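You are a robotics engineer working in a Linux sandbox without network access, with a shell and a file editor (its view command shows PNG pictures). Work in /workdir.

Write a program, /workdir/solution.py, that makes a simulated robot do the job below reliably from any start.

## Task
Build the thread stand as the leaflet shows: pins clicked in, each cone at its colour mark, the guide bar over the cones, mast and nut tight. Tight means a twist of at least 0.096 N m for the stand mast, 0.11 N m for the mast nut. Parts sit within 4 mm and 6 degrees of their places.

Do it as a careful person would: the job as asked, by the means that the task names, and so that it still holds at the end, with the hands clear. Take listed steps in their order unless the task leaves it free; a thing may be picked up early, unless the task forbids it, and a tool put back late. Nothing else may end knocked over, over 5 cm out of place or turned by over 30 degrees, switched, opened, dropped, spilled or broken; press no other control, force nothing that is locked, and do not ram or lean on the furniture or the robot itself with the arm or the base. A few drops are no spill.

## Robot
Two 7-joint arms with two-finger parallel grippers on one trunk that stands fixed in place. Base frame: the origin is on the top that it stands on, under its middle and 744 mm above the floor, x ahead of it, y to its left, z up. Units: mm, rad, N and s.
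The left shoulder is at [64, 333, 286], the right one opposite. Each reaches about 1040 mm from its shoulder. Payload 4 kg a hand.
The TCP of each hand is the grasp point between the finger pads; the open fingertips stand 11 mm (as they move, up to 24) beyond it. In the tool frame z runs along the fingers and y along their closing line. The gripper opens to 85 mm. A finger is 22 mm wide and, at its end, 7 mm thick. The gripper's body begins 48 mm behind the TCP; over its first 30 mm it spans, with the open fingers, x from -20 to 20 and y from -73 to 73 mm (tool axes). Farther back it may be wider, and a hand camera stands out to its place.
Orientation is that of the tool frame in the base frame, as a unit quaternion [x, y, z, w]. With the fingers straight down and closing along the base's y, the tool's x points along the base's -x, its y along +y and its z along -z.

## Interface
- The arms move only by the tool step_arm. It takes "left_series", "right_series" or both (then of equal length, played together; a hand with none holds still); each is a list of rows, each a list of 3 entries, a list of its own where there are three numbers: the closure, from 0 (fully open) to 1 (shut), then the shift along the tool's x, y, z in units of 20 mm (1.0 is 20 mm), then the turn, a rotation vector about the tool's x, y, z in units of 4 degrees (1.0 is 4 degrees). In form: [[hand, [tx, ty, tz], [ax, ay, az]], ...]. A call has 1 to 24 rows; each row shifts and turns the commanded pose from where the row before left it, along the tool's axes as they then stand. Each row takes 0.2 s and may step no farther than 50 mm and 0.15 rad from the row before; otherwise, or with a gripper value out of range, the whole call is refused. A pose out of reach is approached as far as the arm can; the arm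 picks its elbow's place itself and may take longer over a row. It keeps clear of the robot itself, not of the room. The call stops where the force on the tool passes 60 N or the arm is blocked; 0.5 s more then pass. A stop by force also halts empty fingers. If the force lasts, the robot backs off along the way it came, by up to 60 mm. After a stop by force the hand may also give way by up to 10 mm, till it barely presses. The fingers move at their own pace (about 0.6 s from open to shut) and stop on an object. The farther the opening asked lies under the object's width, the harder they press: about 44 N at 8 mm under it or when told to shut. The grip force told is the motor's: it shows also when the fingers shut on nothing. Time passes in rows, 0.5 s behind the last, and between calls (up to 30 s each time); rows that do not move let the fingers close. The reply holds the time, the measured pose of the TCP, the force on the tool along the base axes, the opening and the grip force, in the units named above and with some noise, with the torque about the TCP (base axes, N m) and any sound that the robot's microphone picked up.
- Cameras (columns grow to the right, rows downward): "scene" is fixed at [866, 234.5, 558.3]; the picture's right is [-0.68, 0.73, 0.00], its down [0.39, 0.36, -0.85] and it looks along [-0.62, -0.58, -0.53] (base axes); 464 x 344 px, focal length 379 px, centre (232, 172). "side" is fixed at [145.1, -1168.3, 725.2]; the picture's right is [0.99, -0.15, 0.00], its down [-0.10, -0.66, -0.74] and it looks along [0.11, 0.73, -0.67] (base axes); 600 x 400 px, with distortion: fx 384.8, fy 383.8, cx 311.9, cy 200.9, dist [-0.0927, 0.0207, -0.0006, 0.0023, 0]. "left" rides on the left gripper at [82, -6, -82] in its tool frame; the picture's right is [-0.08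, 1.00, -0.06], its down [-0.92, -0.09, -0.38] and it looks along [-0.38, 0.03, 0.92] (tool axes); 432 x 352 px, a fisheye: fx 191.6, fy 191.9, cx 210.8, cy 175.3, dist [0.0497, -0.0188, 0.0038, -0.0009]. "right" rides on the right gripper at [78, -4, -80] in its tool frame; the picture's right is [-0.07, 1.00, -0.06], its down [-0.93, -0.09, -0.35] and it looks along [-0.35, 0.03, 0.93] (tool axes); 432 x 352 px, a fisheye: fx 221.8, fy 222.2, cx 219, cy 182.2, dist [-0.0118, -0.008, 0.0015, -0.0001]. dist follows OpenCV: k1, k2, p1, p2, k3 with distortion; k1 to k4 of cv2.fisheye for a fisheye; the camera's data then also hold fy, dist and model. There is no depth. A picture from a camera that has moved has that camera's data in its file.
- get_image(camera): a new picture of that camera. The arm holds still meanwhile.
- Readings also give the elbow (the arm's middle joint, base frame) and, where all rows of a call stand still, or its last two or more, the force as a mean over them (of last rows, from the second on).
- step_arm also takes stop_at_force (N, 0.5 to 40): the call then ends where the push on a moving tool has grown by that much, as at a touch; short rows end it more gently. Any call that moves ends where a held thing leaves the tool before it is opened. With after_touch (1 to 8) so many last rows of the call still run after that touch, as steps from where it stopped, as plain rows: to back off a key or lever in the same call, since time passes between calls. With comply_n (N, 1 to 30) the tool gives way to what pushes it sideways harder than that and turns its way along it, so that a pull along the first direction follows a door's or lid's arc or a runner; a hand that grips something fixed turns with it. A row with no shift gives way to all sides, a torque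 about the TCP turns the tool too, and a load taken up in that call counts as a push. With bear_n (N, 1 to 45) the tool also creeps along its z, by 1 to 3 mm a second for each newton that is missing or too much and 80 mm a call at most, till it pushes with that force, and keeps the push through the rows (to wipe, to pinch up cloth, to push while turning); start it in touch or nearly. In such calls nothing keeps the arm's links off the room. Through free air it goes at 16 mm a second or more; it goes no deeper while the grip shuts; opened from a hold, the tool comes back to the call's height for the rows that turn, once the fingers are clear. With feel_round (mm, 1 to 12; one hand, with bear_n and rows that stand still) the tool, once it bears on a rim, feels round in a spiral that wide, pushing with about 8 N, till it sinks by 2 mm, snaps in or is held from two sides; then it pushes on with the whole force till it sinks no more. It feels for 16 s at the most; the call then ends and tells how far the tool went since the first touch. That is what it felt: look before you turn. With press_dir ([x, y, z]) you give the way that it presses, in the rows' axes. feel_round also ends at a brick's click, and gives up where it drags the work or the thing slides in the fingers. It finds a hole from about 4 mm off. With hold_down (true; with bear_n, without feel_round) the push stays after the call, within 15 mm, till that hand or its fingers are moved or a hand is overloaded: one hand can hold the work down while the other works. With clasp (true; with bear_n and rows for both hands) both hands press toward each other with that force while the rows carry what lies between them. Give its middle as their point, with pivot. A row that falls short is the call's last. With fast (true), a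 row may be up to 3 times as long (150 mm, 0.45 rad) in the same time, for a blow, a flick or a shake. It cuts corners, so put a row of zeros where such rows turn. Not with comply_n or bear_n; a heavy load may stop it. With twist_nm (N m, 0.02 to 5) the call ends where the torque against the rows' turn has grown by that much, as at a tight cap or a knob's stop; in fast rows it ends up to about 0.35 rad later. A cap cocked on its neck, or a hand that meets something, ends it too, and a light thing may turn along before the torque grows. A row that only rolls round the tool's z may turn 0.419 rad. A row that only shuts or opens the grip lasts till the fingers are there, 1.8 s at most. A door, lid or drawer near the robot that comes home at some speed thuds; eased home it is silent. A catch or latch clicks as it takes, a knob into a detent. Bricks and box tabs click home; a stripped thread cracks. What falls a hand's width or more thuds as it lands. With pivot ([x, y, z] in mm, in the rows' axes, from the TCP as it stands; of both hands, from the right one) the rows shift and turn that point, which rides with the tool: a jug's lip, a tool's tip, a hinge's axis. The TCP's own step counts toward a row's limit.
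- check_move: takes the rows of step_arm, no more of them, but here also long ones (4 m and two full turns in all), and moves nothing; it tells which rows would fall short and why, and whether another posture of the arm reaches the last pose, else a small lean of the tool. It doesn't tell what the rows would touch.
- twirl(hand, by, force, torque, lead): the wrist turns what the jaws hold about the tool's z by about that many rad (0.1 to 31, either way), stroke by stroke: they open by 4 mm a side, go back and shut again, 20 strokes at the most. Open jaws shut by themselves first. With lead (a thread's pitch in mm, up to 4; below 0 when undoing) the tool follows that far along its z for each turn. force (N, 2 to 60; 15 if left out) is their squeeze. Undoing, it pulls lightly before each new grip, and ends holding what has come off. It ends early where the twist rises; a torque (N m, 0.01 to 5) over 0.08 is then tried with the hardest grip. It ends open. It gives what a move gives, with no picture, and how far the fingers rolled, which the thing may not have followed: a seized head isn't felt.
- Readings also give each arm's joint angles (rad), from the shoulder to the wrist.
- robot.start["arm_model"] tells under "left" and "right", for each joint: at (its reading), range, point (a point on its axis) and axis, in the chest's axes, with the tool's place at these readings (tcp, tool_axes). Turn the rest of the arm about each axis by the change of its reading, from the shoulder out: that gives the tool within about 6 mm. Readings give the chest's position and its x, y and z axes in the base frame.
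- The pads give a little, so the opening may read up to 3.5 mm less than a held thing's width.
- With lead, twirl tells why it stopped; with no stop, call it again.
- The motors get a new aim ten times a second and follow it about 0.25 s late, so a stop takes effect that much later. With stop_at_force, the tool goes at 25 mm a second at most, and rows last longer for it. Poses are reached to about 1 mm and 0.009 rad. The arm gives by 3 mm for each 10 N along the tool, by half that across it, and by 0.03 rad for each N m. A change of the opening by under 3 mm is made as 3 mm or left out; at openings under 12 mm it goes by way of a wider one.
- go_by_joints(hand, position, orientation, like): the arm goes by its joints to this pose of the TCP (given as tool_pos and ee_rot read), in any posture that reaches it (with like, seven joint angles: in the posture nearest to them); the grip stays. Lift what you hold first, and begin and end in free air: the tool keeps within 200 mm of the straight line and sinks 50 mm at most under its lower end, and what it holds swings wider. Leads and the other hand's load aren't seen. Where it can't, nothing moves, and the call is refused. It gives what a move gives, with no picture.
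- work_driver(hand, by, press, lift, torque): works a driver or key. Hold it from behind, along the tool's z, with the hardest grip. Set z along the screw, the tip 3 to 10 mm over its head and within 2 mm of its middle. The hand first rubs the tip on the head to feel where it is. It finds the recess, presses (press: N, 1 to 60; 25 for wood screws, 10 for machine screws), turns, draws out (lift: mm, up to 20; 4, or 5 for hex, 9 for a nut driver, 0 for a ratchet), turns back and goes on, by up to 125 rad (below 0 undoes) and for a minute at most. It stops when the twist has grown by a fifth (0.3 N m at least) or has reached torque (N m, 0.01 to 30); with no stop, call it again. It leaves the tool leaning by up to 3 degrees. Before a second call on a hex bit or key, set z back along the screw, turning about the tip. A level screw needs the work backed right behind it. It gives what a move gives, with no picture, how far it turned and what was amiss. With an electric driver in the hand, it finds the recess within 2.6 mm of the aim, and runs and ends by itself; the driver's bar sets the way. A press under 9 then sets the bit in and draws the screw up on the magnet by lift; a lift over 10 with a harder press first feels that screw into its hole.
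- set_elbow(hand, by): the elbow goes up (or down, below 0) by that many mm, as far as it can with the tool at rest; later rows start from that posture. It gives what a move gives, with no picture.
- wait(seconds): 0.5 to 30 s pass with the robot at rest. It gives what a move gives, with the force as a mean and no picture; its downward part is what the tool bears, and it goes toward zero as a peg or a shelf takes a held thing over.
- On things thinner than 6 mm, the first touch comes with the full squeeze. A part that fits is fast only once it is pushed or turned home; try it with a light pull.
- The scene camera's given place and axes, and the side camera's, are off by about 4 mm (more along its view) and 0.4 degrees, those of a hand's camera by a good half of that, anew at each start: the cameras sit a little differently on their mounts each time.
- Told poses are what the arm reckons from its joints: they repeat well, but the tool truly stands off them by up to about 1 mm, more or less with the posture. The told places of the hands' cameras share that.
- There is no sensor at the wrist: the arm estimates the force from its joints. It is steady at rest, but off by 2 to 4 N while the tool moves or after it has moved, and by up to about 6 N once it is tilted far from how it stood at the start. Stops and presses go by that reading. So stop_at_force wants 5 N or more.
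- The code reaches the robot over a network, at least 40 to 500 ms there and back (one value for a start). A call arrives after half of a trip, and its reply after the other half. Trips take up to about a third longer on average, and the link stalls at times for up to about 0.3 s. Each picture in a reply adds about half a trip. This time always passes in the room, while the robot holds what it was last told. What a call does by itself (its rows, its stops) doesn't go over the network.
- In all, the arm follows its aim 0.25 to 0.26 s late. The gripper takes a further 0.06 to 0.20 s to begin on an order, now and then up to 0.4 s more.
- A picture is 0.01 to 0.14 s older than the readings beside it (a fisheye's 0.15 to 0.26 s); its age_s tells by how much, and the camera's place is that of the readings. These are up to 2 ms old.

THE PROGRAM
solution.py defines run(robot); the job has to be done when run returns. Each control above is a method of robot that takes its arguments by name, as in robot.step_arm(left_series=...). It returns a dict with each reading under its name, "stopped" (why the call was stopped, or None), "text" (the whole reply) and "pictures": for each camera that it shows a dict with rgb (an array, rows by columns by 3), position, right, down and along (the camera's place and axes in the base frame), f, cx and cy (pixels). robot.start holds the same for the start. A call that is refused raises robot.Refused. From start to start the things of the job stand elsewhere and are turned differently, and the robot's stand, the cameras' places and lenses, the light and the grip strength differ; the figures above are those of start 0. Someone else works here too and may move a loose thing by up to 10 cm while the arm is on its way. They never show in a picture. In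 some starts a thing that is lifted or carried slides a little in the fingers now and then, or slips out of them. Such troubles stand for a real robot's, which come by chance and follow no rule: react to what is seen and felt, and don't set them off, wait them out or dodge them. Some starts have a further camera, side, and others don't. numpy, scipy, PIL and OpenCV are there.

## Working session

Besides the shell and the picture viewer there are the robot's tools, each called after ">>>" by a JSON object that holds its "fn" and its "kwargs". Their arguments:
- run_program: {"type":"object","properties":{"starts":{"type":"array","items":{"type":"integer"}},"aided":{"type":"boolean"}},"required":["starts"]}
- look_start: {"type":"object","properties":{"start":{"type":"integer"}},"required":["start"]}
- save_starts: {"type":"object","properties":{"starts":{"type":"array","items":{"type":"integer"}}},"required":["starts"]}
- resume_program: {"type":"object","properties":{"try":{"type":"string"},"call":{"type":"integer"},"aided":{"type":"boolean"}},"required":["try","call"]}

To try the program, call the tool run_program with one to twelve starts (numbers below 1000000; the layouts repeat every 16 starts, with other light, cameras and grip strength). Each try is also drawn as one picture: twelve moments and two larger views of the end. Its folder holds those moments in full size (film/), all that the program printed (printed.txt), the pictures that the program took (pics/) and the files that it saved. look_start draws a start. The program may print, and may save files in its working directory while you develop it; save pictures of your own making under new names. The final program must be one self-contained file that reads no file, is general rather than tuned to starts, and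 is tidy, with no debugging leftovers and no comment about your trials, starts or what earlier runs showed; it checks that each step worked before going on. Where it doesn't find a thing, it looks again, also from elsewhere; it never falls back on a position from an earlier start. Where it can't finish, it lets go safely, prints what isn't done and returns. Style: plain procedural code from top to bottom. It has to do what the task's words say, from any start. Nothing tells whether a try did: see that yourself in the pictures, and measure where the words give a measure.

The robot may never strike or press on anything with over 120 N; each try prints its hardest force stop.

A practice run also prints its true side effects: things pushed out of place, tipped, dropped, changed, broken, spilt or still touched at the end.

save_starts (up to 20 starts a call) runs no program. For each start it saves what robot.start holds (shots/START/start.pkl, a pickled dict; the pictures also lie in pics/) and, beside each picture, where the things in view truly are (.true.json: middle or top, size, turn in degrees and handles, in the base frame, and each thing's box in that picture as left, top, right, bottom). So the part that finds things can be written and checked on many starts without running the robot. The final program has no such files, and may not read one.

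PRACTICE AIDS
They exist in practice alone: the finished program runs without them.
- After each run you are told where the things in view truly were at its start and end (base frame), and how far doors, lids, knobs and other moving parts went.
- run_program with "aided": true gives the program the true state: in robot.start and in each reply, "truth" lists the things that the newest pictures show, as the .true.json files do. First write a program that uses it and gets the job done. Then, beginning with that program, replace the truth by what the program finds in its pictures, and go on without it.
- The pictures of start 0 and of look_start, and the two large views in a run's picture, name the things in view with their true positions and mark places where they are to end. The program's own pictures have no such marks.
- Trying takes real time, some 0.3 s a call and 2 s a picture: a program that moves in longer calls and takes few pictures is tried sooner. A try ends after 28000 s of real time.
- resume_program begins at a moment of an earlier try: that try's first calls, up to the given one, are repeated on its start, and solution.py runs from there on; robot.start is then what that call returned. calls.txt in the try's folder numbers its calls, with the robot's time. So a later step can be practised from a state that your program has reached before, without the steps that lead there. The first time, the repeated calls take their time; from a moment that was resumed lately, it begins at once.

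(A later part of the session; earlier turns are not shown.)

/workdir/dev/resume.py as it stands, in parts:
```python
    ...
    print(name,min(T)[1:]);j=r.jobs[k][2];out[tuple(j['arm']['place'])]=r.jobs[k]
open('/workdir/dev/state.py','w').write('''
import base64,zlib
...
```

```bash
cd /workdir && cat src/5_see.py
```

```text
# ---------------------------------------------------------------- finding things

# Per kind: how many there are and the least score of a real one.
KIT = {"cone": (4, 0.3), "pad": (4, 0.35), "holder": (4, 0.33), "bar": (1, 0.48), "mast": (1, 0.33),
       "nut": (1, 0.38), "pin": (4, 0.3)}
# The heights of the table, the trays and the base's top, and how far a part may stand above home.
FLOORS = (-BASE_THICK, TRAY_THICK - BASE_THICK, 0)
PLAY = 3.5
# The radius that is searched from one set of views, and how often all is searched in vain at most.
ZONE = 240
SEARCHES = 5
# The opening that keeps the fingers out of the camera's way.
LOOKING = 70


def look(arm):
    play(arm, still_rows(arm, 1), arm["aim"])
    picture = arm["robot"].get_image(camera=arm["hand"])["pictures"][arm["hand"]]
    keep_view(arm, picture)  # DEV
    return make_view(picture, arm["mount"], [box @ arm["axes"].T + arm["place"] for box in finger_boxes(arm["gap"])])


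def look_from(job, poses):
    """Views from those of the poses that the arm can get to."""
    views = []
    for place, axes in poses:
        try:
            approach(job, place, axes, job["arm"]["opening"] if job["held"] else LOOKING)
            views.append(dict(look(job["arm"]), pose=(place, axes)))
        except (Setback, job["arm"]["robot"].Refused) as why:
            log("no view", place, why)  # DEV
            continue
    return views


def overlook(arm, point, height):
    """A tool pose that has the camera above a point, or as near to that as is easy."""
    way = at_height(point - arm["shoulder"], 0)
    place = arm["shoulder"] + unit(way) * np.clip(np.linalg.norm(way) - 80, 170, 640)
    return at_height(place, height), tool_axes(heading(way), np.interp(np.linalg.norm(way), [270, 400], [0, 9]))


def wide_views(job, centre, turn=0.0):
    """Views from high up on three sides of a place."""
    arm, axes = job["arm"], job["base"]["axes"] @ upright(turn)
    poses = [overlook(arm, centre + axes @ [x, y, 0], job["base"]["origin"][2] + 245)
             for x, y in ((-80, -60), (0, 65), (80, -60))]
    return look_from(job, sorted(poses, key=lambda pose: apart(pose[0], arm["place"])))


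def close_views(job, part, count):
    """Slanting views of a part from near by, from sides that differ as far as the arm's reach allows."""
    arm, middle, poses = job["arm"], part_middle(part), []
    posts, far_side = np.vstack([obstacles(job), part_posts(part)]), heading(middle - arm["shoulder"])
    turned = [(abs(lean) / 5 + abs(yaw) / 50, tool_axes(far_side + yaw, lean))
              for yaw in range(-160, 181, 20) for lean in range(-48, 49, 16)]
    options = [(cost + back / 10, middle - axes @ [25, 0, part_top(part) - middle[2] + back], axes)
               for cost, axes in turned for back in (45, 80, 120, 180, 250)]

    def sight(place, axes):
        return unit(place + axes @ [80, 0, -80] - middle)

    options = [(cost + 30 * (sight(*pose) @ part["axes"][:, 2]) ** 16, *pose) for cost, *pose in options]
    for _ in range(count):
        cost, *pose = best_pose(job, options, LOOKING, posts, 30)
        if cost < np.inf:
            poses.append(pose)
            options = [(cost + 40 * np.exp(-8 * np.square(sight(*other) - sight(*pose)).sum()), *other)
                       for cost, *other in options]
    poses.sort(key=lambda pose: (heading(pose[1][:, 0]) - far_side + 170) % 360)
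    return look_from(dict(job, loose=job["loose"] + [part]), poses)


def fit_base(views, origin, yaw, scale, spread, reaches):
    """The base as it fits the views. The spread is of x, y, z, yaw and scale (mm at its ends), and the mount."""
    def scene(values):
        return [(remount(view, values[5:]), base_outline(scale + values[4] / 170), origin + values[:3],
                 upright(yaw + values[3] / 170)) for view in views]

    values = fit(scene, spread, reaches)
    _, outline, origin, axes = scene(values)[0]
    match = score([item[0] for item in scene(values)], outline, origin[None], axes[None], 0.8)[0]
    return {"score": match, "origin": origin, "axes": axes, "outline": outline, "yaw": yaw + values[3] / 170,
            "scale": scale + values[4] / 170, "mount": values[5:]}


def search_base(view, centre, reach):
    found = [fit_base([view], origin, yaw, 0.96, [10, 10, 8, 10, 3] + [0.01] * 6, (5, 4, 3, 2))
             for origin, yaw in flat_candidates([view], base_outline(0.96), np.eye(3), centre, reach, 6)]
    return max(found, key=lambda base: base["score"])


def find_base(robot):
    """Both hands look over the table; gives the arm next to the base, and the base."""
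    arms = sorted((new_arm(robot, hand) for hand in ("left", "right")), key=lambda arm: -abs(arm["place"][1]))
    for x, y in ((300, 420), (220, 560), (330, 330)):
        found = []
        for arm in arms:
            place = np.array([x, y * np.sign(arm["shoulder"][1]), 370.0])
            swing(arm, place, tool_axes(0), posture(arm, place, tool_axes(0)))
            found.append(search_base(look(arm), at_height(place, 15), 450))
        base = max(found, key=lambda base: base["score"])
        if base["score"] > 0.42:
            return min(arms, key=lambda arm: apart(arm["shoulder"], base["origin"])), base
    raise Setback("the base was not found")


def measure_base(job):
    """Looks at the base from all sides, which gives its place and size and the camera's true mount."""
    base = job["base"]
    views = look_from(job, [overlook(job["arm"], on_base(job, 0, 0, -100), 280)])
    if views:
        base = search_base(views[0], base["origin"], 130)
    outward = np.degrees(base["yaw"]) - 90
    views += look_from(job, [(base["origin"] + base["axes"] @ [0, -out, high], tool_axes(outward + yaw, lean))
                             for yaw, lean, out, high in ((150, 25, 20, 115), (90, 0, 80, 125), (0, -15, 20, 135),
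                                                          (0, -40, 0, 105), (-90, 0, 80, 125), (-150, 25, 20, 115))])
    base = fit_base(views, base["origin"], base["yaw"], base["scale"], [20, 20, 8, 20, 5, 3, 3, 3, 1, 1, 1],
                    (12, 8, 6, 4, 3, 2, 2, 2))
    log("base", {k: v for k, v in base.items() if k not in ("outline", "axes")})  # DEV
    if base["score"] < 0.45:
        raise Setback("the base could not be measured")
    job.update(base=base, scale=base["scale"])
    job["arm"]["mount"] = base["mount"]
    views = [remount(view, base["mount"]) for view in views]
    job["marks"] = {seat: colour_at(views, lambda eye: on_base(job, seat, 0, MARK_OUT)) for seat in SEATS}


def colour_at(views, spot):
    """The shares of red, green and blue at the point spot(eye)."""
    colours = [np.ones(3) / 3]
    for view in views:
        pixel = project(view, spot(view["position"])[None])
        if sample(view["open"], pixel)[0] > 0.9:
            rgb = sample(view["rgb"], pixel)[0] + 1
            colours += [rgb / rgb.sum()] * 2
    return np.median(colours, 0)


def thread_colour(job, views, cone):
    axis = cone["axes"][:, 2]
    middle = cone["origin"] + 70 * job["scale"] * axis
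    return colour_at(views, lambda eye: middle + 21 * job["scale"] * unit(np.cross(np.cross(axis, eye - middle), axis)))


def missing(job, kind):
    return KIT[kind][0] - sum(part["kind"] == kind for part in job["loose"] + job["built"])


def by_score(parts):
    return sorted(parts, key=lambda part: -part["score"])


def forget(job, parts):
    job["loose"] = [part for part in job["loose"] if not any(part is other for other in parts)]


def standing(views, part, count, reach=ZONE, step=3.0):
    """Likely places of a part that is the right way up, round about and as high as its origin."""
    floor, least = part["origin"], 0.6 * len(views)
    if part["kind"] == "bar":
        return [refine(views, dict(part, origin=origin - BAR_THICK * UP, axes=upright(yaw)),
                       freedoms([5, 5, 4], [0, 2, 2], upright(yaw)), (6, 4, 3, 2, 2), least)
                for view in views[:2]
                for origin, yaw in flat_candidates([view], part["outline"], np.eye(3), floor + 14 * UP, reach, 3)]
    ways = freedoms([5, 5, 0.5], [0.6, 0.6, 0] if part["kind"] in ("pin", "mast") else ZERO)
    return [refine(views, guess, ways, (3, 2, 2), least)
            for guess in likeliest(views, part, grid_about(floor, reach, step), np.eye(3), count, least)]


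def overlap(part, other):
    return clearance(part_posts(part)[:1, [0, 1, 3]] - 5 * UP, part_posts(other)) < 3


def note_tray(job, zone, views):
    """Notes the posts of a zone's tray. The one with the holders has a rack with holes for the pins."""
    views, least, scale = [without(view, job["loose"]) for view in views], 0.4 * len(views), job["scale"]
    has_rack = len(zone["holes"]) > 0 or any(part["kind"] == "holder" and apart(part["origin"], zone["centre"]) < 130
                                             for part in job["loose"] if not part["stray"])
    guesses = likeliest(views, {"outline": tray_outline(scale, has_rack)}, grid_about(zone["centre"], 110, 4.0)[:, None],
                        upright(np.radians(np.arange(-24, 25, 1.5))) @ job["base"]["axes"], 20, least)
    tray = by_score(refine(views, guess, freedoms([4, 4, 0], UP), reaches, least)
                    for guess in guesses for reaches in ((6, 4, 3, 2), (3, 2, 2)))[0]
    log("tray", tray["score"], (tray["origin"] - job["base"]["origin"]) @ job["base"]["axes"], has_rack)  # DEV
    if tray["score"] > 0.4:
        zone["posts"] = [slab_posts(tray, scale, TRAY), slab_posts(tray, scale, RACK, RACK_PLACE)][:1 + has_rack]
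        zone["holes"] = tray["origin"] + scale * RACK_HOLES @ tray["axes"].T if has_rack else []


def on_tray(job, zone, views, kind, count):
    """Likely parts of a kind that stand as high as a tray. A pin in or by a hole of the rack needs less proof."""
    part = new_part(kind, job["scale"], zone["centre"], np.eye(3))
    racked = [standing(views, dict(part, origin=hole), 1, 42, 1.5)[0] for hole in zone["holes"] if kind == "pin"]
    return by_score(standing(views, part, count) + [dict(pin, score=1.5 * pin["score"]) for pin in racked])


def survey(job, x, y):
    """Looks over a zone, keeps its pictures and, if it is a tray's, notes the parts that are plain to see."""
    centre = on_base(job, x, FLOORS[1], y)
    views = wide_views(job, centre)
    zone = {"centre": centre, "views": [dict(view, edges=None, slopes=None) for view in views], "posts": [], "holes": []}
    job["zones"].append(zone)
    if not views or not x:
        return
    for kind, (count, least) in KIT.items():
        if kind == "pin":
            note_tray(job, zone, views)
        found = on_tray(job, zone, views, kind, count + 4)
        log("detect", kind, np.array([part["score"] for part in found]))  # DEV
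        for part in found:
            if missing(job, kind) and part["score"] > least + 0.05 and not any(overlap(part, other) for other in job["loose"]):
                job["loose"].append(dict(part, colour=thread_colour(job, views, part), stray=False,
                                         score=part_score(views, part, 0.6 * len(views))))
    log("loose", [(part["kind"], part["origin"]) for part in job["loose"]])  # DEV


def traced(views, maps, pin, spots, count):
    """Likely pins, steep and flat, with their feet at the blackest spots. A shaft alone looks like any edge."""
    black = sum(sample(cv2.GaussianBlur(image, None, 1.5) * view["open"], project(view, spots))
                for view, image in zip(views, maps))
    turns = rotation(grid_about(np.zeros(3), 2.2, 0.04))
    return [likeliest(views, pin, spots[i] - 7 * axes[:, :, 2], axes, 1, 0.6 * len(views))[0]
            for i in strongest(spots, black, 15, count) for axes in (turns[turns[:, 2, 2] > 0.5], turns[turns[:, 2, 2] < 0.5])]


def fallen(job, views, kind, centre):
    """Likely parts of a kind, standing or lying, in views of what has changed about a place."""
    part, least, guesses = bare_part(kind, job["scale"], centre, np.eye(3)), 0.6 * len(views), []
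    floors = [at_height(centre, on_base(job, 0, level)[2]) for level in FLOORS]
    for floor in floors:
        guesses += standing(views, dict(part, origin=floor), 2)
        if kind in ("mast", "holder", "cone"):
            foot = floor + part["spine"][:, 3].max() * UP
            guesses += [dict(part, origin=origin, axes=upright(yaw) @ LYING[kind])
                        for origin, yaw in flat_candidates(views, part["outline"], LYING[kind], foot, ZONE + 60, 5)]
    if kind == "pin":
        spots = np.vstack([grid_about(floors[0] + z * UP, ZONE + 40, 3.0) for z in range(6, 42, 7)])
        guesses += traced(views, [view["blackened"] for view in views], part, spots, 4)
    return [refine(views, guess, freedoms([4, 4, 3], [3, 3, 3]), (4, 3, 2, 2), least) for guess in guesses]


def settled(job, views, part):
    """A lying part at rest on a floor and clear of its neighbours, if it fits the views about as well there."""
    level = part_turned(part, upright(np.radians(heading(part["axes"][:, 2]))) @ LYING[part["kind"]] @ part["axes"].T)
    floor = level["origin"] + min((on_base(job, 0, z)[2] - part_bottom(level) for z in FLOORS), key=abs) * UP
    level = refine(views, likeliest(views, level, grid_about(floor, 6, 1), level["axes"], 1, 0.5 * len(views))[0],
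                   freedoms([3, 3, 0], [0, 0, 3]), (3, 2, 2), 0.5 * len(views))
    if level["score"] < part["score"] - 0.07:
        return part
    posts = obstacles(job, above=part_bottom(level) + 2)
    shift = max(grid_about(np.zeros(3), 6, 1),
                key=lambda shift: min(room(part_points(level) + shift, posts), 0) - np.linalg.norm(shift) / 2)
    return dict(level, origin=level["origin"] + shift, score=part["score"])


def black_foot(views, part):
    """How black the foot of a pin is, from 0 to 1. Only a pin that is not upright has to show that."""
    if part["kind"] != "pin" or part_tilt(part) < 12:
        return 0.6
    foot = part["origin"] + np.array([[4], [7], [10]]) * part["axes"][:, 2]
    black, seen = np.sum([sample(np.dstack([blackness(view) * view["open"], view["open"]]), project(view, foot)).max(0)
                          for view in views], 0)
    return black / max(seen, 1.5)


def polish(views, part):
    """A part as it fits the views best, once it has been slid along its length and swivelled about each end."""
    ways, least = freedoms([5, 5, 5], [6, 6, 6]), 0.5 * len(views)
    along = part["origin"] + np.arange(-20, 21)[:, None] * part["axes"][:, 0 if part["kind"] == "bar" else 2]
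    part = refine(views, likeliest(views, part, along, part["axes"], 1, least)[0], ways, (3, 2), least)
    for end in (0, part["spine"][-1, 2]):
        axes = part["axes"] @ rotation(grid_about(np.zeros(3), 0.4, 0.02))
        origins = part["origin"] + end * (part["axes"] - axes)[:, :, 2]
        part = refine(views, likeliest(views, part, origins, axes, 1, least)[0], ways, (3, 2, 2), least)
    return part


def examine(job, guesses, views):
    """A part's exact pose in close views. Each guess is tried tilted and, if it lies, end for end."""
    def both_ways(parts):
        return parts + [part_turned(part, upright(np.pi)) for part in parts if part_tilt(part) > 60]

    if any(guess["kind"] == "pin" and part_tilt(guess) > 8 for guess in guesses):
        foot = guesses[0]["origin"] + 7 * guesses[0]["axes"][:, 2]
        spots = np.vstack([grid_about(foot + z * UP, 6, 1) for z in range(-12, 13)])
        guesses = guesses + traced(views, [cv2.blur(blackness(view), (7, 7)) for view in views], guesses[0], spots, 1)
    rough = by_score(refine(views, part_turned(guess, tilt), freedoms([5, 5, 5], [6, 6, 6]), (8, 6, 4), 0.5 * len(views))
                     for guess in both_ways(guesses) for tilt in rotation(grid_about(np.zeros(3), 0.5, 0.25)))
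    best = by_score(polish(views, guess) for guess in rough[:8])[0]
    part = max((polish(views, guess) for guess in both_ways([best])),
               key=lambda guess: guess["score"] + 0.3 * black_foot(views, guess))
    if part["kind"] in LYING and part_tilt(part) > 60:
        part = settled(job, views, part)
    log("examined", part["kind"], part["score"], part["origin"], part["axes"][:, 2], "bottom", part_bottom(part) - job["base"]["origin"][2], "black", black_foot(views, part), []); show(views[-1], part)  # DEV
    if part["kind"] == "bar":
        return part
    level = unit(np.cross(UP, part["axes"][:, 2]))
    tilt = np.radians(part_tilt(part)) * (part_tilt(part) > 6 or part["kind"] in ("pin", "mast"))
    return dict(part, axes=rotation(tilt * level) @ upright(np.radians(heading(level) - 90)))


def confirm(job, guesses, far_views):
    """Takes a close look at the likeliest two of some guesses of one kind, and notes what is real."""
    for _ in range(2):
        if not guesses or not missing(job, guesses[0]["kind"]):
            return
        here = [apart(part_middle(guess), part_middle(guesses[0])) < 30 for guess in guesses]
        views = [without(view, job["loose"] + job["built"]) for view in (close_views(job, guesses[0], 3) + far_views)[:4]]
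        part = examine(job, [guess for guess, near in zip(guesses, here) if near][:2], views)
        if part["score"] > KIT[part["kind"]][1] and black_foot(views, part) > 0.3 + 0.2 * part["axes"][2, 2]:
            job["loose"].append(dict(part, colour=thread_colour(job, views, part), stray=True))
        guesses = [guess for guess, near in zip(guesses, here) if not near]


def review(job, zone):
    """Looks over a zone as at first, and forgets the parts that have gone. Gives what has changed."""
    olds = sorted(zone["views"], key=lambda old: apart(old["pose"][0], job["arm"]["place"]))
    pairs = [(view, old) for old in olds for view in look_from(job, [old["pose"]])]
    views = [view for view, _ in pairs]
    if views and zone["posts"]:
        note_tray(job, zone, views)
        forget(job, [part for part in job["loose"] if not part["stray"] and apart(part["origin"], zone["centre"]) < ZONE
                     and part_score(views, part, 0.6 * len(views)) < 0.4 * part["score"]])
    return views, [changes(view, old, grid_about(zone["centre"], 160, 40)) for view, old in pairs]


def search(job, zone, turn):
    """Looks for the missing parts in a zone: by what has changed there or, with a turn, from new sides."""
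    views, news = (wide_views(job, zone["centre"], turn), []) if turn else review(job, zone)
    for kind in KIT:
        if views and missing(job, kind):
            whole, changed = ([without(view, job["loose"] + job["built"]) for view in some] for some in (views, news))
            guesses = [dict(guess, score=guess["score"] * 0.6) for guess in on_tray(job, zone, whole, kind, 3)]
            guesses += fallen(job, changed, kind, zone["centre"]) if changed else []
            log("search", kind, zone["centre"], turn, [(round(g["score"], 2), g["origin"].round(), round(part_tilt(g))) for g in by_score(guesses)[:5]])  # DEV
            confirm(job, [guess for guess in by_score(guesses) if guess["score"] > 0.09], views)


def find_missing(job, kind):
    """Looks for the parts of a kind that are unaccounted for, beginning where one was last."""
    near = job["lost"] or next((part for part in job["loose"] if part["kind"] == kind), job["base"])
    job["lost"] = None
    for turn in (0, 1 + job["in vain"]):
        for zone in sorted(job["zones"], key=lambda zone: apart(zone["centre"], near["origin"])):
            if missing(job, kind) and job["in vain"] < SEARCHES:
                search(job, zone, turn)
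    job["in vain"] += missing(job, kind) > 0


def shift_stand(job, views, guess):
    """Fits the base to views and takes along what is built on it. Tells whether it was seen."""
    hiding = job["built"] + job["loose"] + ([carried(job)] if job["held"] else [])
    old = job["base"]
    new = refine([without(view, hiding) for view in views], guess, freedoms([4, 4, 0], [0, 0, 1.5]), (8, 5, 3, 2, 2), 0.15)
    log("stand", new["score"], new["origin"] - old["origin"], np.degrees(rotation_vector(new["axes"] @ old["axes"].T)[2]))  # DEV
    if new["score"] < 0.4:
        return False
    for part in job["built"]:
        part.update(in_room(in_tool(part, old["origin"], old["axes"]), new["origin"], new["axes"]))
    job["base"] = dict(new, seen_from_above=len(views) > 1)
    return True


def track_stand(job, view):
    """Follows the stand if it has shifted; where it is not seen, looks for it from above."""
    base = job["base"]
    if not shift_stand(job, [view], base) and not base.get("seen_from_above"):
        views = wide_views(job, on_base(job, 0, 0, -100))
        if views:
            found = by_score(search_base(view, base["origin"], ZONE) for view in views)[0]
            shift_stand(job, views, dict(base, origin=at_height(found["origin"], base["origin"][2]), axes=found["axes"]))
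        raise Setback("the stand was not where it had been")


def check_grip(job, view, seat):
    """Sees how the part sits in the fingers. If it has slid, its way to the seat is planned anew."""
    arm, held, part = job["arm"], job["held"], carried(job)
    seen = refine([view], part, freedoms([1, 0.5, 0], [0, 0, part["kind"] == "bar"], arm["axes"]), (5, 4, 3, 3), 0.2)
    tips = arm["place"] + 13 * arm["axes"][:, 2]
    swivels = rotation(np.radians(np.arange(-24, 25, 1.5))[:, None] * arm["axes"][:, 1])
    origins = tips + swivels @ (part["origin"] - tips) - np.arange(20)[:, None, None] * UP
    slid = refine([view], likeliest([view], part, origins, swivels @ part["axes"], 1, 0.2)[0],
                  freedoms([0.7, 0.5, 2], [0, 2, 0], arm["axes"]), (4, 3, 3), 0.2)
    log("held", seen["score"], (seen["origin"] - part["origin"]) @ arm["axes"], "free", slid["score"], (slid["origin"] - part["origin"]) @ arm["axes"], np.degrees(rotation_vector(slid["axes"] @ part["axes"].T)) @ arm["axes"]); show(view, seen, job["base"])  # DEV
    has_slid = slid["score"] > max(0.33, seen["score"] + (0.05 if held["missed"] else 0.22))
    if has_slid or seen["score"] > 0.2:
        held.update(in_tool(slid if has_slid else seen, arm["place"], arm["axes"]))
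    if has_slid:
        goal = plan_put(job, held, seat)[1]
        held.update(goal=goal or held["source"], to_seat=bool(goal), missed=False)
        raise Setback(f"the {part['kind']} slid in the fingers")


def inspect(job, part):
    """Looks at a part on its mate; gives how far above home it stands."""
    def seen_in(views):
        least, (entry, lowest, home) = 0.3 * len(views), LEVELS[part["kind"]]
        ways = freedoms([1, 1, 3], {"bar": [0, 0, 3], "pin": [1, 1, 0], "mast": [0.5, 0.5, 0]}.get(part["kind"], ZERO))
        low, high = (refine(views, likeliest(views, part, part["origin"] + np.arange(top)[:, None] * UP, part["axes"],
                                             1, least)[0], ways, (5, 4, 3, 2), least)
                     for top in (lowest - home + 2, entry - home))
        log("placed", low["score"], low["origin"] - part["origin"], np.degrees(rotation_vector(low["axes"] @ part["axes"].T)), "high", high["score"], high["origin"][2] - part["origin"][2]); show(views[-1], low)  # DEV
        seen = high if high["score"] > low["score"] + 0.15 else low
        return seen["score"], seen["origin"][2] - part["origin"][2]

    view = look(job["arm"])
    track_stand(job, view)
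    match, rise = seen_in([view])
    if match < 0.25 or rise > LEVELS[part["kind"]][1] - LEVELS[part["kind"]][2] + PLAY:
        match, rise = seen_in([view] + close_views(job, part, 2))
    if match < 0.17:
        job["lost"] = job["built"].pop()
        raise Setback(f"the {part['kind']} is not on its seat")
    return rise
```

```bash
cd /workdir && cat src/6_job.py src/9_dev.py dev/f2.py dev/build.sh
```

```text
# ---------------------------------------------------------------- the job

STEPS = [("mast", 0.0), *((kind, SEATS[i]) for kind in ("pin", "pad", "holder", "cone") for i in (1, 2, 0, 3)),
         ("bar", 0.0), ("nut", 0.0)]
# The twists asked, round by round; all are over what counts as tight. The mast gets more than the
# nut, so that it does not turn on with the nut. Fingers that slip come to the lower ones.
TWISTS = {"mast": [0.18] * 7 + [0.15, 0.13] + [0.115] * 3, "nut": [0.15] * 9 + [0.13] * 3}
PITCH = 1.2


def choose(job, kind, seat):
    """Plans the grip of the best loose part for a seat. Strays come first, as they may be in the way."""
    parts = [part for part in job["loose"] if part["kind"] == kind]
    if kind == "cone" and parts:
        free = [x for other, x in STEPS[len(job["built"]):] if other == "cone"]
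        unlike = [[np.linalg.norm(job["marks"][x] - part["colour"]) for x in free] for part in parts]
        parts = [parts[i] for i, j in zip(*linear_sum_assignment(unlike)) if free[j] == seat]
    if not parts:
        raise Setback(f"no {kind} for this seat is in sight")
    plans = [plan for part in parts if (plan := plan_take(job, part, seat) or plan_shift(job, part, seat))]
    plans = plans or [plan for part in parts if (plan := plan_drag(job, part) or plan_clearing(job, part, seat))]
    if not plans:
        forget(job, parts)
        job["lost"] = parts[0]
        raise Setback(f"no grip suits the {kind}")
    return min(plans, key=lambda plan: plan["cost"] - 60 * plan["part"]["stray"])


def drag(job, plan):
    """Draws a part along under the shut fingers."""
    arm, (place, axes) = job["arm"], plan["pose"]
    log("drag", plan["part"]["kind"], place, plan["way"])  # DEV
    job["tried"].append((plan["part"]["origin"], axes))
    approach(job, place + 30 * UP, axes, 0)
    forget(job, [plan["part"]])
    job["lost"] = plan["part"]
    steer(arm, ZERO, place + 3 * UP, stop_at_force=8)
    if steer(arm, ZERO, place - 12 * UP, stop_at_force=5, step=1):
        move(arm, arm["aim"][0] + plan["way"], step=4, bear_n=6, press_dir=(-arm["axes"][2]).tolist())
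    log("dragged", arm["place"] - place)  # DEV
    move(arm, arm["place"] + 50 * UP)


def take(job, plan):
    """Picks a part up."""
    arm, part, kind, (place, axes) = job["arm"], plan["part"], plan["part"]["kind"], plan["pose"]
    width, opening, at_floor = grip_of(job, part)[1], plan["opening"], grip_place(job, part, axes)[1]
    log("plan", kind, plan["cost"], "lean", np.degrees(np.arcsin(axes[:, 0] @ part["axes"][:, 2])), "tilt", part_tilt(part), plan["to_seat"], plan["goal"]["origin"] - job["base"]["origin"])  # DEV
    job["tried"].append((part["origin"], axes))
    approach(job, at_height(place, part_top(part) + 40), axes, opening)
    ways = freedoms([3, 3, 0], [0, 0, 1 if kind == "bar" or part_tilt(part) > 5 else 0])
    seen = refine([look(arm)], part, ways, (6, 4, 3, 2, 2), 0.3)
    log("hover", kind, seen["score"], seen["origin"] - part["origin"]); show(None, seen)  # DEV
    forget(job, [part])
    job["lost"] = part
    if seen["score"] < 0.2:
        raise Setback(f"the {kind} is not where it was")

    place, axes = tool_for(in_tool(part, place, axes), seen)
    check_way(job, move(arm, at_height(place, part_top(part) + 32), axes))
    if steer(arm, ZERO, place + 3 * at_floor * UP, stop_at_force=10) and arm["place"][2] > place[2] + 4:
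        raise Setback(f"the fingers met something above the {kind}")
    if at_floor:
        steer(arm, ZERO, place - 5 * UP, stop_at_force=5, step=1)
        log("floor", arm["place"] - place)  # DEV
        if arm["place"][2] > place[2] + 3:
            raise Setback(f"the fingers met something beside the {kind}")
        move(arm, at_height(arm["aim"][0], arm["place"][2] + tip_reach(width) - tip_reach(opening) + 0.8))
    set_opening(arm, width - (5 if kind == "pad" else 10))
    log("gap", arm["gap"], width, arm["squeeze"])  # DEV
    if abs(arm["gap"] + 1.5 - width) > 4:
        set_opening(arm, opening)
        raise Setback(f"the fingers did not close on the {kind}")
    held = in_tool(seen, arm["place"], arm["axes"])
    job.update(lost=None, held=dict(held, origin=held["origin"] * [1, 0, 1], opening=opening, source=seen,
                                    goal=plan["goal"], to_seat=plan["to_seat"], missed=False))
    check_way(job, move(arm, place + 30 * UP, step=15))


def release(job, opening, top):
    """Opens the fingers and lifts them clear of a height."""
    job["held"] = None
    set_opening(job["arm"], opening)
    move(job["arm"], at_height(job["arm"]["place"], max(top + 45, job["arm"]["place"][2])))


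def set_down(job, goal):
    """Puts the held part down loose at a pose."""
    place, axes = tool_for(job["held"], goal)
    travel(job, place + 50 * UP, axes)
    steer(job["arm"], ZERO, place - 3 * UP, stop_at_force=6, step=3)
    part = carried(job)
    release(job, part["opening"], part_top(part))
    job["lost"] = part


def lower(job, seat):
    """Brings the held part over its mate and lowers it on."""
    arm, held, kind = job["arm"], job["held"], job["held"]["kind"]
    entry = LEVELS[kind][0]
    travel(job, *tool_for(held, dict(held["goal"], origin=on_base(job, seat, entry + 30))))
    view = look(arm)
    check_hold(job)
    track_stand(job, view)
    fault(job, "slide")  # DEV
    check_grip(job, view, seat)
    fault(job, "offset"); fault(job, "hover")  # DEV
    for height in (entry + 12, entry + 7, entry + 3):
        check_way(job, steer(arm, held["origin"], on_base(job, seat, height), stop_at_force=10))
    log("off", carried(job)["origin"] - on_base(job, seat, entry))  # DEV
    bottom = at_height(on_base(job, seat, 0), held["goal"]["origin"][2] - (5 if kind in TWISTS else 0))
    for feel in (False, True):
        if feel:
            play(arm, still_rows(arm, 2), bear_n=8, feel_round=4, press_dir=(-arm["axes"][2]).tolist())
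        else:
            steer(arm, held["origin"], bottom, stop_at_force=8)
        check_hold(job)
        log("depth", on_base(job, seat, entry)[2] - carried(job)["origin"][2], "over home", carried(job)["origin"] - on_base(job, seat, LEVELS[kind][2]))  # DEV
        if carried(job)["origin"][2] < on_base(job, seat, entry - 4)[2]:
            return
    held["missed"] = True
    raise Setback(f"the {kind} did not go on")


def put(job, seat):
    """Puts the held part on its mate and lets go. One that slips right above it may well be on, too."""
    arm, held = job["arm"], job["held"]
    arm["clicks"] = 0
    try:
        lower(job, seat)
    except Setback:
        if job["held"] or apart(job["lost"]["origin"], on_base(job, seat, 0)) > 10:
            raise
    if held["kind"] in TWISTS and arm["axes"][2, 2] < -0.999:
        move(arm, arm["aim"][0], arm["aim"][1] @ upright(0.5))
    home = on_base(job, seat, LEVELS[held["kind"]][2])
    job["built"].append(dict(new_part(held["kind"], job["scale"], home, job["base"]["axes"]), seat=seat, stray=True))
    job["lost"] = None
    release(job, held["opening"], max(part_top(part) for part in job["built"] if part["seat"] == seat) + 6)


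def screw(job, part):
    """Turns a part down its thread till it is tight. Between rounds the arm unwinds in free air."""
    arm, opening = job["arm"], grip_of(job, part)[2]
    axes = tool_axes(heading(part["origin"] - arm["shoulder"]) + 75)
    place = grip_place(job, part, axes)[0] + 3 * UP
    for twist in TWISTS[part["kind"]]:
        approach(job, at_height(place, part_top(part) + 40), axes, opening)
        check_way(job, steer(arm, ZERO, place, stop_at_force=10))
        end = str(take_reply(arm, arm["robot"].twirl(hand=arm["hand"], by=5.2, torque=twist, lead=PITCH))["stopped"])
        release(job, opening, part_top(part))
        if "rose to the torque" in end:
            return
        if "hold nothing" in end:
            break
    raise Setback(f"the {part['kind']} does not get tight")


def press(job, part, rise):
    """Presses a part home with the fingertips, a pin till it clicks. Gives how far above home it is felt."""
    arm, is_pin = job["arm"], part["kind"] == "pin"
    opening, most = (0, 47) if is_pin else (17, 7)
    top, tip = at_height(part["origin"], part_top(part)), tip_reach(opening) * UP
    turned = [(lean, tool_axes(yaw, lean)) for lean in range(-32, 33, 4) for yaw in range(0, 360, 15)]
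    options = [(abs(lean) + np.linalg.norm(rotation_vector(axes.T @ arm["axes"])), top - axes @ tip, axes)
               for lean, axes in turned]
    others = dict(job, built=[other for other in job["built"] if other["seat"] != part["seat"]])
    _, place, axes = best_pose(job, options, opening, obstacles(others, above=top[2] - 9), 50)
    if place is None:
        raise Setback(f"the {part['kind']}'s top is out of reach")
    clear = max(top[2] + rise, *(part_top(other) for other in job["built"] if other["seat"] == part["seat"]))
    approach(job, place + (clear - top[2] + 15) * UP, axes, opening)
    steer(arm, tip, top + (rise + 4) * UP, stop_at_force=8)
    rest, felt = arm["force"][2], rise + 4
    for _ in range(int(rise / 2.5) + 16):
        last = is_pin and arm["clicks"]
        stopped = steer(arm, tip, top + (felt - 2.5) * UP)
        felt = (arm["place"] + arm["axes"] @ tip - top)[2]
        if last or stopped or felt < -5 or arm["force"][2] - rest > most:
            break
    log("pressed", np.degrees(np.arccos(-axes[2, 2])), arm["place"] + arm["axes"] @ tip - top, arm["clicks"], arm["force"][2] - rest)  # DEV
    move(arm, place + (felt + 3) * UP, step=8)
    move(arm, at_height(place, clear + 45))
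    set_opening(arm, 30)
    if is_pin and not arm["clicks"] and not -3 < felt < 0:
        raise Setback("the pin did not click")
    return felt


def square_bar(job, bar):
    """Checks that the bar has not turned with the nut; if it has, the fingers pinch it back in line."""
    arm, (_, width, _) = job["arm"], grip_of(job, bar)
    options = [(abs(lean), on_base(job, x, LEVELS["bar"][2]) + 6 * UP, bar["axes"] @ tool_axes(yaw, lean))
               for x in (-90, 90) for yaw in (0, 180) for lean in range(-24, 25, 8)]
    _, place, axes = best_pose(job, options, 85, obstacles(job, bar), 50)
    if place is None:
        raise Setback("the bar is out of reach")
    approach(job, place + 50 * UP, axes, 85)
    views, turns = [without(look(arm), job["built"][-1:])], upright(np.radians(np.arange(-60, 61)))
    seen = refine(views, likeliest(views, bar, bar["origin"], turns @ bar["axes"], 1, 0.3)[0],
                  freedoms([1, 1, 0], [0, 0, 2]), least=0.3)
    skew = np.degrees(rotation_vector(seen["axes"] @ bar["axes"].T)[2])
    log("skew", seen["score"], skew); show(views[-1], seen)  # DEV
    if abs(skew) > 3:
        across = tool_for(in_tool(bar, place, axes), seen)
        check_way(job, move(arm, across[0] + 50 * UP, across[1]) or move(arm, across[0], stop_at_force=8))
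        move(arm, place, axes, stop_at_force=8)
        set_opening(arm, width + 1)
        release(job, width + 14, part_top(bar) + 20)
        raise Setback("the bar had turned")


def fasten(job, part):
    """Makes sure that a part on its mate is home and holds."""
    rise = inspect(job, part)
    if part["kind"] in TWISTS:
        screw(job, part)
        rise = inspect(job, part)
    elif part["kind"] == "pin" or rise > PLAY:
        rise = press(job, part, rise)
        inspect(job, part)
    if rise > PLAY:
        raise Setback(f"the {part['kind']} is not home")
    if part["kind"] == "nut":
        square_bar(job, job["built"][-2])


def install(job, kind, seat):
    """Does one step of the leaflet, going on after each setback from how things then stand."""
    arm, done = job["arm"], len(job["built"])
    for _ in range(14):
        log("=====", kind, seat, _); keep_job(job, kind, seat)  # DEV
        try:
            if len(job["built"]) == done and not job["held"]:
                find_missing(job, kind)
                plan = choose(job, kind, seat)
                if "way" in plan:
                    drag(job, plan)
                    continue
                take(job, plan)
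            if job["held"] and not job["held"]["to_seat"]:
                set_down(job, job["held"]["goal"])
                continue
            if job["held"]:
                put(job, seat)
            fasten(job, job["built"][-1])
            return
        except (Setback, arm["robot"].Refused) as why:
            print(f"Setback with the {kind}: {why}")
            log("SETBACK", why)  # DEV
            back_off(arm)
    raise Setback(f"the {kind} could not be fitted")


def back_off(arm):
    if arm["place"][2] < 300:
        move(arm, arm["place"] + 50 * UP)


def let_go(job):
    """Puts a held part back where it came from, or else straight down."""
    arm = job["arm"]
    try:
        set_down(job, job["held"]["source"])
    except (Setback, arm["robot"].Refused):
        if job["held"]:
            move(arm, at_height(arm["place"], on_base(job, 0, -BASE_THICK)[2]), stop_at_force=6)
            release(job, job["held"]["opening"], part_top(carried(job)))


def run(robot):
    job = {"zones": [], "loose": [], "built": [], "tried": [], "held": None, "lost": None, "in vain": 0}
    left = list(STEPS)
    try:
        arm, base = find_base(robot)
        job.update(arm=arm, base=base, scale=base["scale"])
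        job["leaflet"] = [(*(base["origin"] + base["axes"] @ [x, 245, 0])[:2], 50, 270) for x in range(-150, 151, 50)]
        measure_base(job)
        log("marks", job["marks"]); DEVS["job"] = job  # DEV
        for x, y in ((343, -30), (0, -60), (-343, -30)):
            survey(job, x, y)
        while left:
            install(job, *left[0])
            left.pop(0)
        print("The thread stand is built.")
    except (Setback, robot.Refused) as why:
        print(f"Not done: {why}. Still to fit: {', '.join(kind for kind, _ in left)}.")
        if job["held"]:
            let_go(job)
    if "arm" in job:
        back_off(job["arm"])


import pickle  # DEV
np.set_printoptions(precision=2, suppress=True, linewidth=200, legacy="1.25")
DEVS = {"views": 0, "jobs": 0, "shows": 0}
def log(*a):
    with open("log.txt", "a") as f: print(*[round(float(x), 2) if isinstance(x, (float, np.floating)) else x for x in a], file=f)
def trace(arm, r):
    if arm["robot"].__class__.__name__ == "Fake": return
    h = arm["hand"]
    extra = [l.split("; the commanded")[0].replace("the force on the tool changed by as much as was asked", "TOUCH") for l in r["text"].split("\n") if not l.startswith(("left", "right", "chest", "clock", "stops so", "head pan"))]
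    log("   .", r["clock"], h[0], r[h + "_tool_pos"], "F", r[h + "_wrist_force"], "g", r[h + "_finger_gap"], r[h + "_finger_force"], "q", arm["joints"].round(1), *extra)
def strip(x):
    if isinstance(x, dict): return {k: strip(v) for k, v in x.items() if k not in ("robot", "outline", "source", "goal", "views")}
    if isinstance(x, list): return [strip(v) for v in x]
    return x
def dump(tag, x):
    with open("dev.pkl", "ab") as f: pickle.dump((tag, x), f)
def keep_view(arm, picture):
    log("  view", DEVS["views"]); DEVS["views"] += 1
    dump("view", (strip(arm), strip(DEVS.get("job"))))
def keep_job(job, kind, seat):
    DEVS["job"] = job
    log("  wall", round(__import__("os").path.getmtime("log.txt")) % 100000, "MB", __import__("resource").getrusage(0).ru_maxrss // 1024)
    dump("job", (kind, seat, strip(job)))
def show(view, *parts):
    dump("show", (DEVS["views"] - 1, strip(list(parts))))
FAULTS = {}
def fault(job, what, stops=None):
    if not job["held"]: return
    key = (len(job["built"]), what); arm = job["arm"]
    if key not in FAULTS: return
    o = arm["opening"]
    if what == "carry" and FAULTS[key][1]:
        f, v = FAULTS[key]
        fine = np.vstack([np.linspace(a, b, 100) for a, b in zip(stops, stops[1:])])
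        i = int(f * len(fine))
        for joints in [*stops[1:i // 100 + 1], fine[i]]:
            if np.abs(joints - arm["joints"]).max() > 0.05: swing(arm, *forward(arm, joints)[:2], joints)
        rows = []
        for k in range(4):
            p0, a0 = arm["aim"]
            while i < len(fine) - 1 and np.linalg.norm(forward(arm, fine[i])[0] - p0) < v * 0.2 and np.linalg.norm(rotation_vector(a0.T @ forward(arm, fine[i])[1])) < 0.1: i += 1
            if k == 1: arm["opening"] = job["held"]["opening"]
            pose = forward(arm, fine[i])[:2]
            rows += rows_to(arm, *pose, 49); arm["aim"] = pose
        play(arm, rows, arm["aim"]); set_opening(arm, job["held"]["opening"]); set_opening(arm, o)
    elif what in ("carry", "hover"):
        set_opening(arm, job["held"]["opening"]); set_opening(arm, o)
    if what == "slide": job["held"]["origin"] = job["held"]["origin"] + 6 * arm["axes"][2]
    if what == "offset": job["held"]["origin"] = job["held"]["origin"] + [0, 3, 0]
    log("FAULT", key, FAULTS.pop(key)); print("fault", key[0])
    check_hold(job)

_note_bias, _screw, _fasten, _install = note_bias, screw, fasten, install
SEARCHES = 1
def note_bias(job):
    _note_bias(job)
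    rng = np.random.default_rng(int(abs(job["base"]["origin"][0]) * 1000))
    steps = GROUPS[int(rng.integers(len(GROUPS)))]
    for step in steps:
        u = rng.random()
        if step == 0 and rng.random() < 0.5: continue
        if u < 0.15: FAULTS[step, "hover"] = 1
        else: FAULTS[step, "carry"] = (round(rng.random() * 0.75, 2), 0 if u < 0.33 else int(rng.integers(40, 200)))
    DEVS["last"] = steps[-1]
    log("faults", FAULTS)
GROUPS = [[0, 1, 2, 3, 4], [1, 2, 3, 4, 5, 6, 7, 8], [5, 7, 9, 10, 11, 12, 13, 14], [12, 13, 14, 15, 16, 17, 18], [14, 16, 17, 18]]
def install(job, kind, seat):
    if len(job["built"]) > DEVS["last"]: raise Setback("dev end")
    _install(job, kind, seat)
def fasten(job, part):
    if part["kind"] == "nut": return square_bar(job, job["built"][-2])
    _fasten(job, part)
_release = release
def release(job, opening, top):
    if job["held"] and job["held"]["kind"] == "bar" and job["built"][-1]["kind"] == "bar":
        move(job["arm"], job["arm"]["aim"][0], upright(0.2) @ job["arm"]["aim"][1])
    _release(job, opening, top)
cd /workdir && cat src/[0-9]*.py "$@" > solution.py && python -m py_compile solution.py && rm -rf __pycache__
```

```bash
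cd /workdir; cat dev/e4.py; cat dev/ed.py; ls; ls tries | tail; ls dev
```

```text
def run(robot):
    job,_,_=restore(robot);arm=job['arm'];P=[[p for p in job['loose'] if p['kind']=='pad'][0]]
    _,width,opening=grip_of(job,P[0])
    def rd(): return f"{arm['gap']}/{arm['squeeze']:.0f}"
    def down(yaw,lean,see=True):
        axes=tool_axes(yaw,lean);pad=P[0];place=grip_place(job,pad,axes)[0]
        if see:
            move(arm,at_height(place,50),axes)
            v=[look(arm)];P[0]=pad=refine(v,likeliest(v,pad,grid_about(pad['origin'],50,2),np.eye(3),1,.3)[0],freedoms([3,3,0]),(4,3,2),.3)
        place=grip_place(job,pad,axes)[0]
        move(arm,place+6*UP,axes);steer(arm,ZERO,place)
        return place
    def trial(place,sq):
        set_opening(arm,width-sq);o=[rd()]
        move(arm,place+7*UP,step=15,rest=2);o.append(rd())
        if arm['squeeze']>1:
            c=1-arm['opening']/85
            play(arm,[[c,[0,s,0],[0,0,0]] for s in (1,-1,-1,1,0,1,-1,0,0,0,0,0,0,0,0)],arm['aim']);o.append(rd())
        move(arm,place+.5*UP) if arm['squeeze']>1 else 0
        set_opening(arm,opening);return o
    def probe(yaws,sq=3.5):
        f=[]
        for y in yaws:
            axes=tool_axes(y,0);move(arm,grip_place(job,P[0],axes)[0],axes);set_opening(arm,width-sq);f.append(arm['squeeze']);set_opening(arm,width+5)
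        return np.array(f)
    def flat(y):
        ys=y+np.array([-15,0,15.]);f=probe(ys);c=np.degrees(np.angle(-f@np.exp(8j*np.radians(ys-y))))/8
        print('   probe',round(y),f,'->',round(y+c,1));return y+c
    down(-61,0);print(probe(np.arange(-61,30,7.5)));print(probe(np.arange(29,-62,-7.5))[::-1])
    y=-38.5
    for d in (0,3,-3,6,-6,9,12,45,48,42,90,-45,-9,0,0):
        down(y,0);y=flat(y+7);y=flat(y)
        place=down(y+d,0,False);print('off',d,*trial(place,7.5))
    move(arm,arm['place']+40*UP)
def sub(f,a,b):
    f='/workdir/src/'+f; s=open(f).read(); assert s.count(a)==1,(f,a,s.count(a)); open(f,'w').write(s.replace(a,b))
def cut(f,a,b,new):
    f='/workdir/src/'+f; s=open(f).read(); i=s.index(a); j=s.index(b,i) if b else len(s); open(f,'w').write(s[:i]+new+s[j:])
dev
pics
runs
shots
solution.py
src
src_013
src_016
src_017
src_018
start0
R.py
S.py
T.py
Z.py
a.png
b.png
build.sh
cal.pkl
e1.py
e2.py
e3.py
e4.py
ed.py
f1.py
f2.py
found.pkl
kin.py
ld.py
lg.sh
lib.py
ls.py
ls.txt
mot.py
names.py
o.txt
o1.txt
o2.txt
p1.py
p10.py
p11.py
p12.py
p13.py
p14.py
p15.py
p16.py
p17.py
p18.py
p19.py
p2.py
p20.py
p21.py
p3.py
p4.py
p5.py
p6.py
p7.py
p8.py
p9.py
pad.py
resume.py
resume2.py
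sb.py
scene.png
sh.py
shifts.py
side.png
state.py
sum.py
t.py
t2.py
t3.py
t4.py
t5.py
t6.py
t7.py
t8.py
t9.pyls: cannot access 'tries': No such file or directory
```

```bash
cd /workdir && ls runs | tail -8; cat runs/022*/printed.txt | cut -c1-200; grep -o "g [0-9.]* [0-9.]*" runs/022*/log.txt | head -90 | tr '\n' ' '; cat dev/resume2.py; python - <<'E'
import re
s=open('/workdir/dev/state.py').read()
print(len(s)); print(re.sub(r"[A-Za-z0-9+/=]{200,}","...",s)[:1500])
E
```

```text
018_start68
018_start69
018_start70
018_start71
019_start62
020_start62
021_start62
022_start62
[11.5  8.8  5.4  0.1  3.7  9.2 11.1  8.5  1.4  0.1  2.8  8.7 11. ]
[12.   8.1  4.   0.1  1.1  8.6 10.9 11.3  4.1  0.   1.4  8.8 11.3]
   probe -32 [ 4.4  3.7 12. ] -> -38.5
   probe -38 [9.1 0.  8.1] -> -37.7
off 0 49.5/12 49.5/12 49.5/11
   probe -31 [ 4.1  5.6 12. ] -> -39.5
   probe -40 [8.8 0.  7.6] -> -38.6
off 3 50.8/14 50.8/15 50.8/15
   probe -32 [ 4.4  5.8 12.2] -> -40.3
   probe -40 [8.5 0.1 8.7] -> -40.5
off -3 50.8/14 50.8/14 50.8/15
   probe -33 [ 4.2  5.8 11.5] -> -42.5
   probe -42 [11.6  0.   7.2] -> -39.7
off 6 52.1/16 52.1/17 52.1/17
   probe -33 [ 4.2  3.5 11.5] -> -39.7
   probe -40 [8.5 0.  9.4] -> -40.3
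off -6 51.5/17 51.5/17 51.5/17
   probe -33 [ 5.5  2.6 11.7] -> -38.5
   probe -39 [ 8.5  0.1 11.4] -> -40.3
off 9 52.5/20 52.5/20 52.5/21
   probe -33 [ 5.3  5.4 11.8] -> -40.9
   probe -41 [8.3 0.1 8.4] -> -41.0
off 12 52.8/23 52.8/23 52.8/23
   probe -34 [ 4.6  0.9 11.8] -> -39.0
   probe -39 [8.7 0.  8.5] -> -38.9
off 45 49.5/11 49.5/11 49.5/12
   probe -32 [ 3.2  2.5 11.8] -> -38.9
   probe -39 [8.9 0.1 9.7] -> -39.4
off 48 50.5/14 50.5/14 50.5/14
   probe -32 [ 5.7  1.7 12.1] -> -37.1
   probe -37 [ 8.3  0.1 11.7] -> -39.2
off 42 50.8/15 50.8/14 50.8/14
   probe -32 [ 3.9  6.2 11.5] -> -41.9
   probe -42 [11.3  0.   8.6] -> -40.2
off 90 49.5/12 49.5/11 49.5/11
   probe -33 [ 6.3 16.7 11.5] -> -52.0
   probe -52 [11.1  6.2  0.5] -> -40.4
off -45 49.5/12 49.5/12 49.5/12
   probe -33 [19.8  3.5 11.6] -> -29.6
   probe -30 [ 0.5  5.9 11.4] -> -40.8
off -9 52.1/17 52.1/17 52.1/17
   probe -34 [ 3.1  3.6 11.8] -> -41.7
   probe -42 [8.8 0.  8.5] -> -41.5
off 0 49.5/12 49.5/12 49.5/12
   probe -34 [ 3.5  1.2 11.3] -> -40.4
   probe -40 [9.2 0.2 9. ] -> -40.3
off 0 49.5/12 49.5/12 49.5/12
g 64.4 0.0 g 64.4 0.0 g 64.4 0.1 g 64.4 0.0 g 64.4 0.0 g 54.1 11.5 g 59.7 0.0 g 59.7 0.1 g 53.1 8.8 g 59.1 0.1 g 59.1 0.1 g 52.1 5.4 g 59.7 0.0 g 59.7 0.1 g 50.8 0.1 g 59.7 0.0 g 59.7 0.1 g 52.1 3.7 g 59.1 0.0 g 59.1 0.1 g 53.1 9.2 g 59.1 0.1 g 59.1 0.0 g 54.1 11.1 g 59.7 0.1 g 59.7 0.0 g 53.1 8.5 g 59.1 0.0 g 59.1 0.0 g 51.5 1.4 g 59.7 0.0 g 59.7 0.1 g 50.8 0.1 g 59.7 0.1 g 59.7 0.0 g 51.5 2.8 g 59.7 0.1 g 59.7 0.1 g 53.1 8.7 g 59.1 0.0 g 59.1 0.1 g 54.1 11.0 g 59.7 0.1 g 59.7 0.0 g 54.1 11.3 g 59.7 0.1 g 59.7 0.0 g 53.1 8.8 g 58.7 0.2 g 58.7 0.0 g 51.5 1.4 g 59.7 0.1 g 59.7 0.0 g 50.5 0.0 g 59.7 0.0 g 59.7 0.2 g 52.5 4.1 g 59.1 0.1 g 59.1 0.0 g 53.5 11.3 g 59.1 0.0 g 59.1 0.1 g 54.1 10.9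 g 59.7 0.1 g 59.7 0.0 g 53.1 8.6 g 59.1 0.1 g 59.1 0.1 g 51.5 1.1 g 59.7 0.0 g 59.7 0.1 g 50.5 0.1 g 59.7 0.2 g 59.7 0.0 g 52.5 4.0 g 59.1 0.1 g 59.1 0.0 g 53.5 8.1 g 59.1 0.1 g 59.1 0.2 g 54.1 12.0 g 59.7 0.0 g 59.7 0.0 g 59.7 0.1 g 59.7 0.1 g 59.7 0.1 g 59.7 0.2 g 52.5 4.4 g 59.1 0.1 g 59.1 0.1 from R import *
import base64,zlib,re
# resume2.py run/start:view ... -> dev/state.py (job as at that view); prints the call number
out={}
for a in sys.argv[1:]:
    name,i=a.split(':');r=Run(name.replace('/','_start'));arm,j=r.vs[int(i)]
    print(name,[l for l in open(r.dir+'/calls.txt') if 'get_image' in l][int(i)].strip());out[a]=('x',0,dict(j,arm=arm))
s=open('state.py').read()
open('state.py','w').write(re.sub(r"b64decode\(b'.*?'\)",lambda m:"b64decode(%r)"%base64.b64encode(zlib.compress(pickle.dumps(out))),s))
14129

import base64,zlib
def restore(robot):
    states=pickle.loads(zlib.decompress(base64.b64decode(b'...')))
    kind,seat,j=min(states.values(),key=lambda s:np.linalg.norm(s[2]['arm']['place']-robot.start[s[2]['arm']['hand']+'_tool_pos']))
    part=lambda p:p and dict(p,outline=new_part(p['kind'],j['scale'],0,0)['outline'] if p.get('kind','base')!='base' else base_outline(j['scale']))
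    for k in('loose','built'): j[k]=[part(p) for p in j[k]]
    for k in('base','held'): j[k]=part(j[k])
    j['arm']['robot']=robot; log('=====',kind,seat,'resumed'); keep_job(j,kind,seat)
    return j,kind,seat
```

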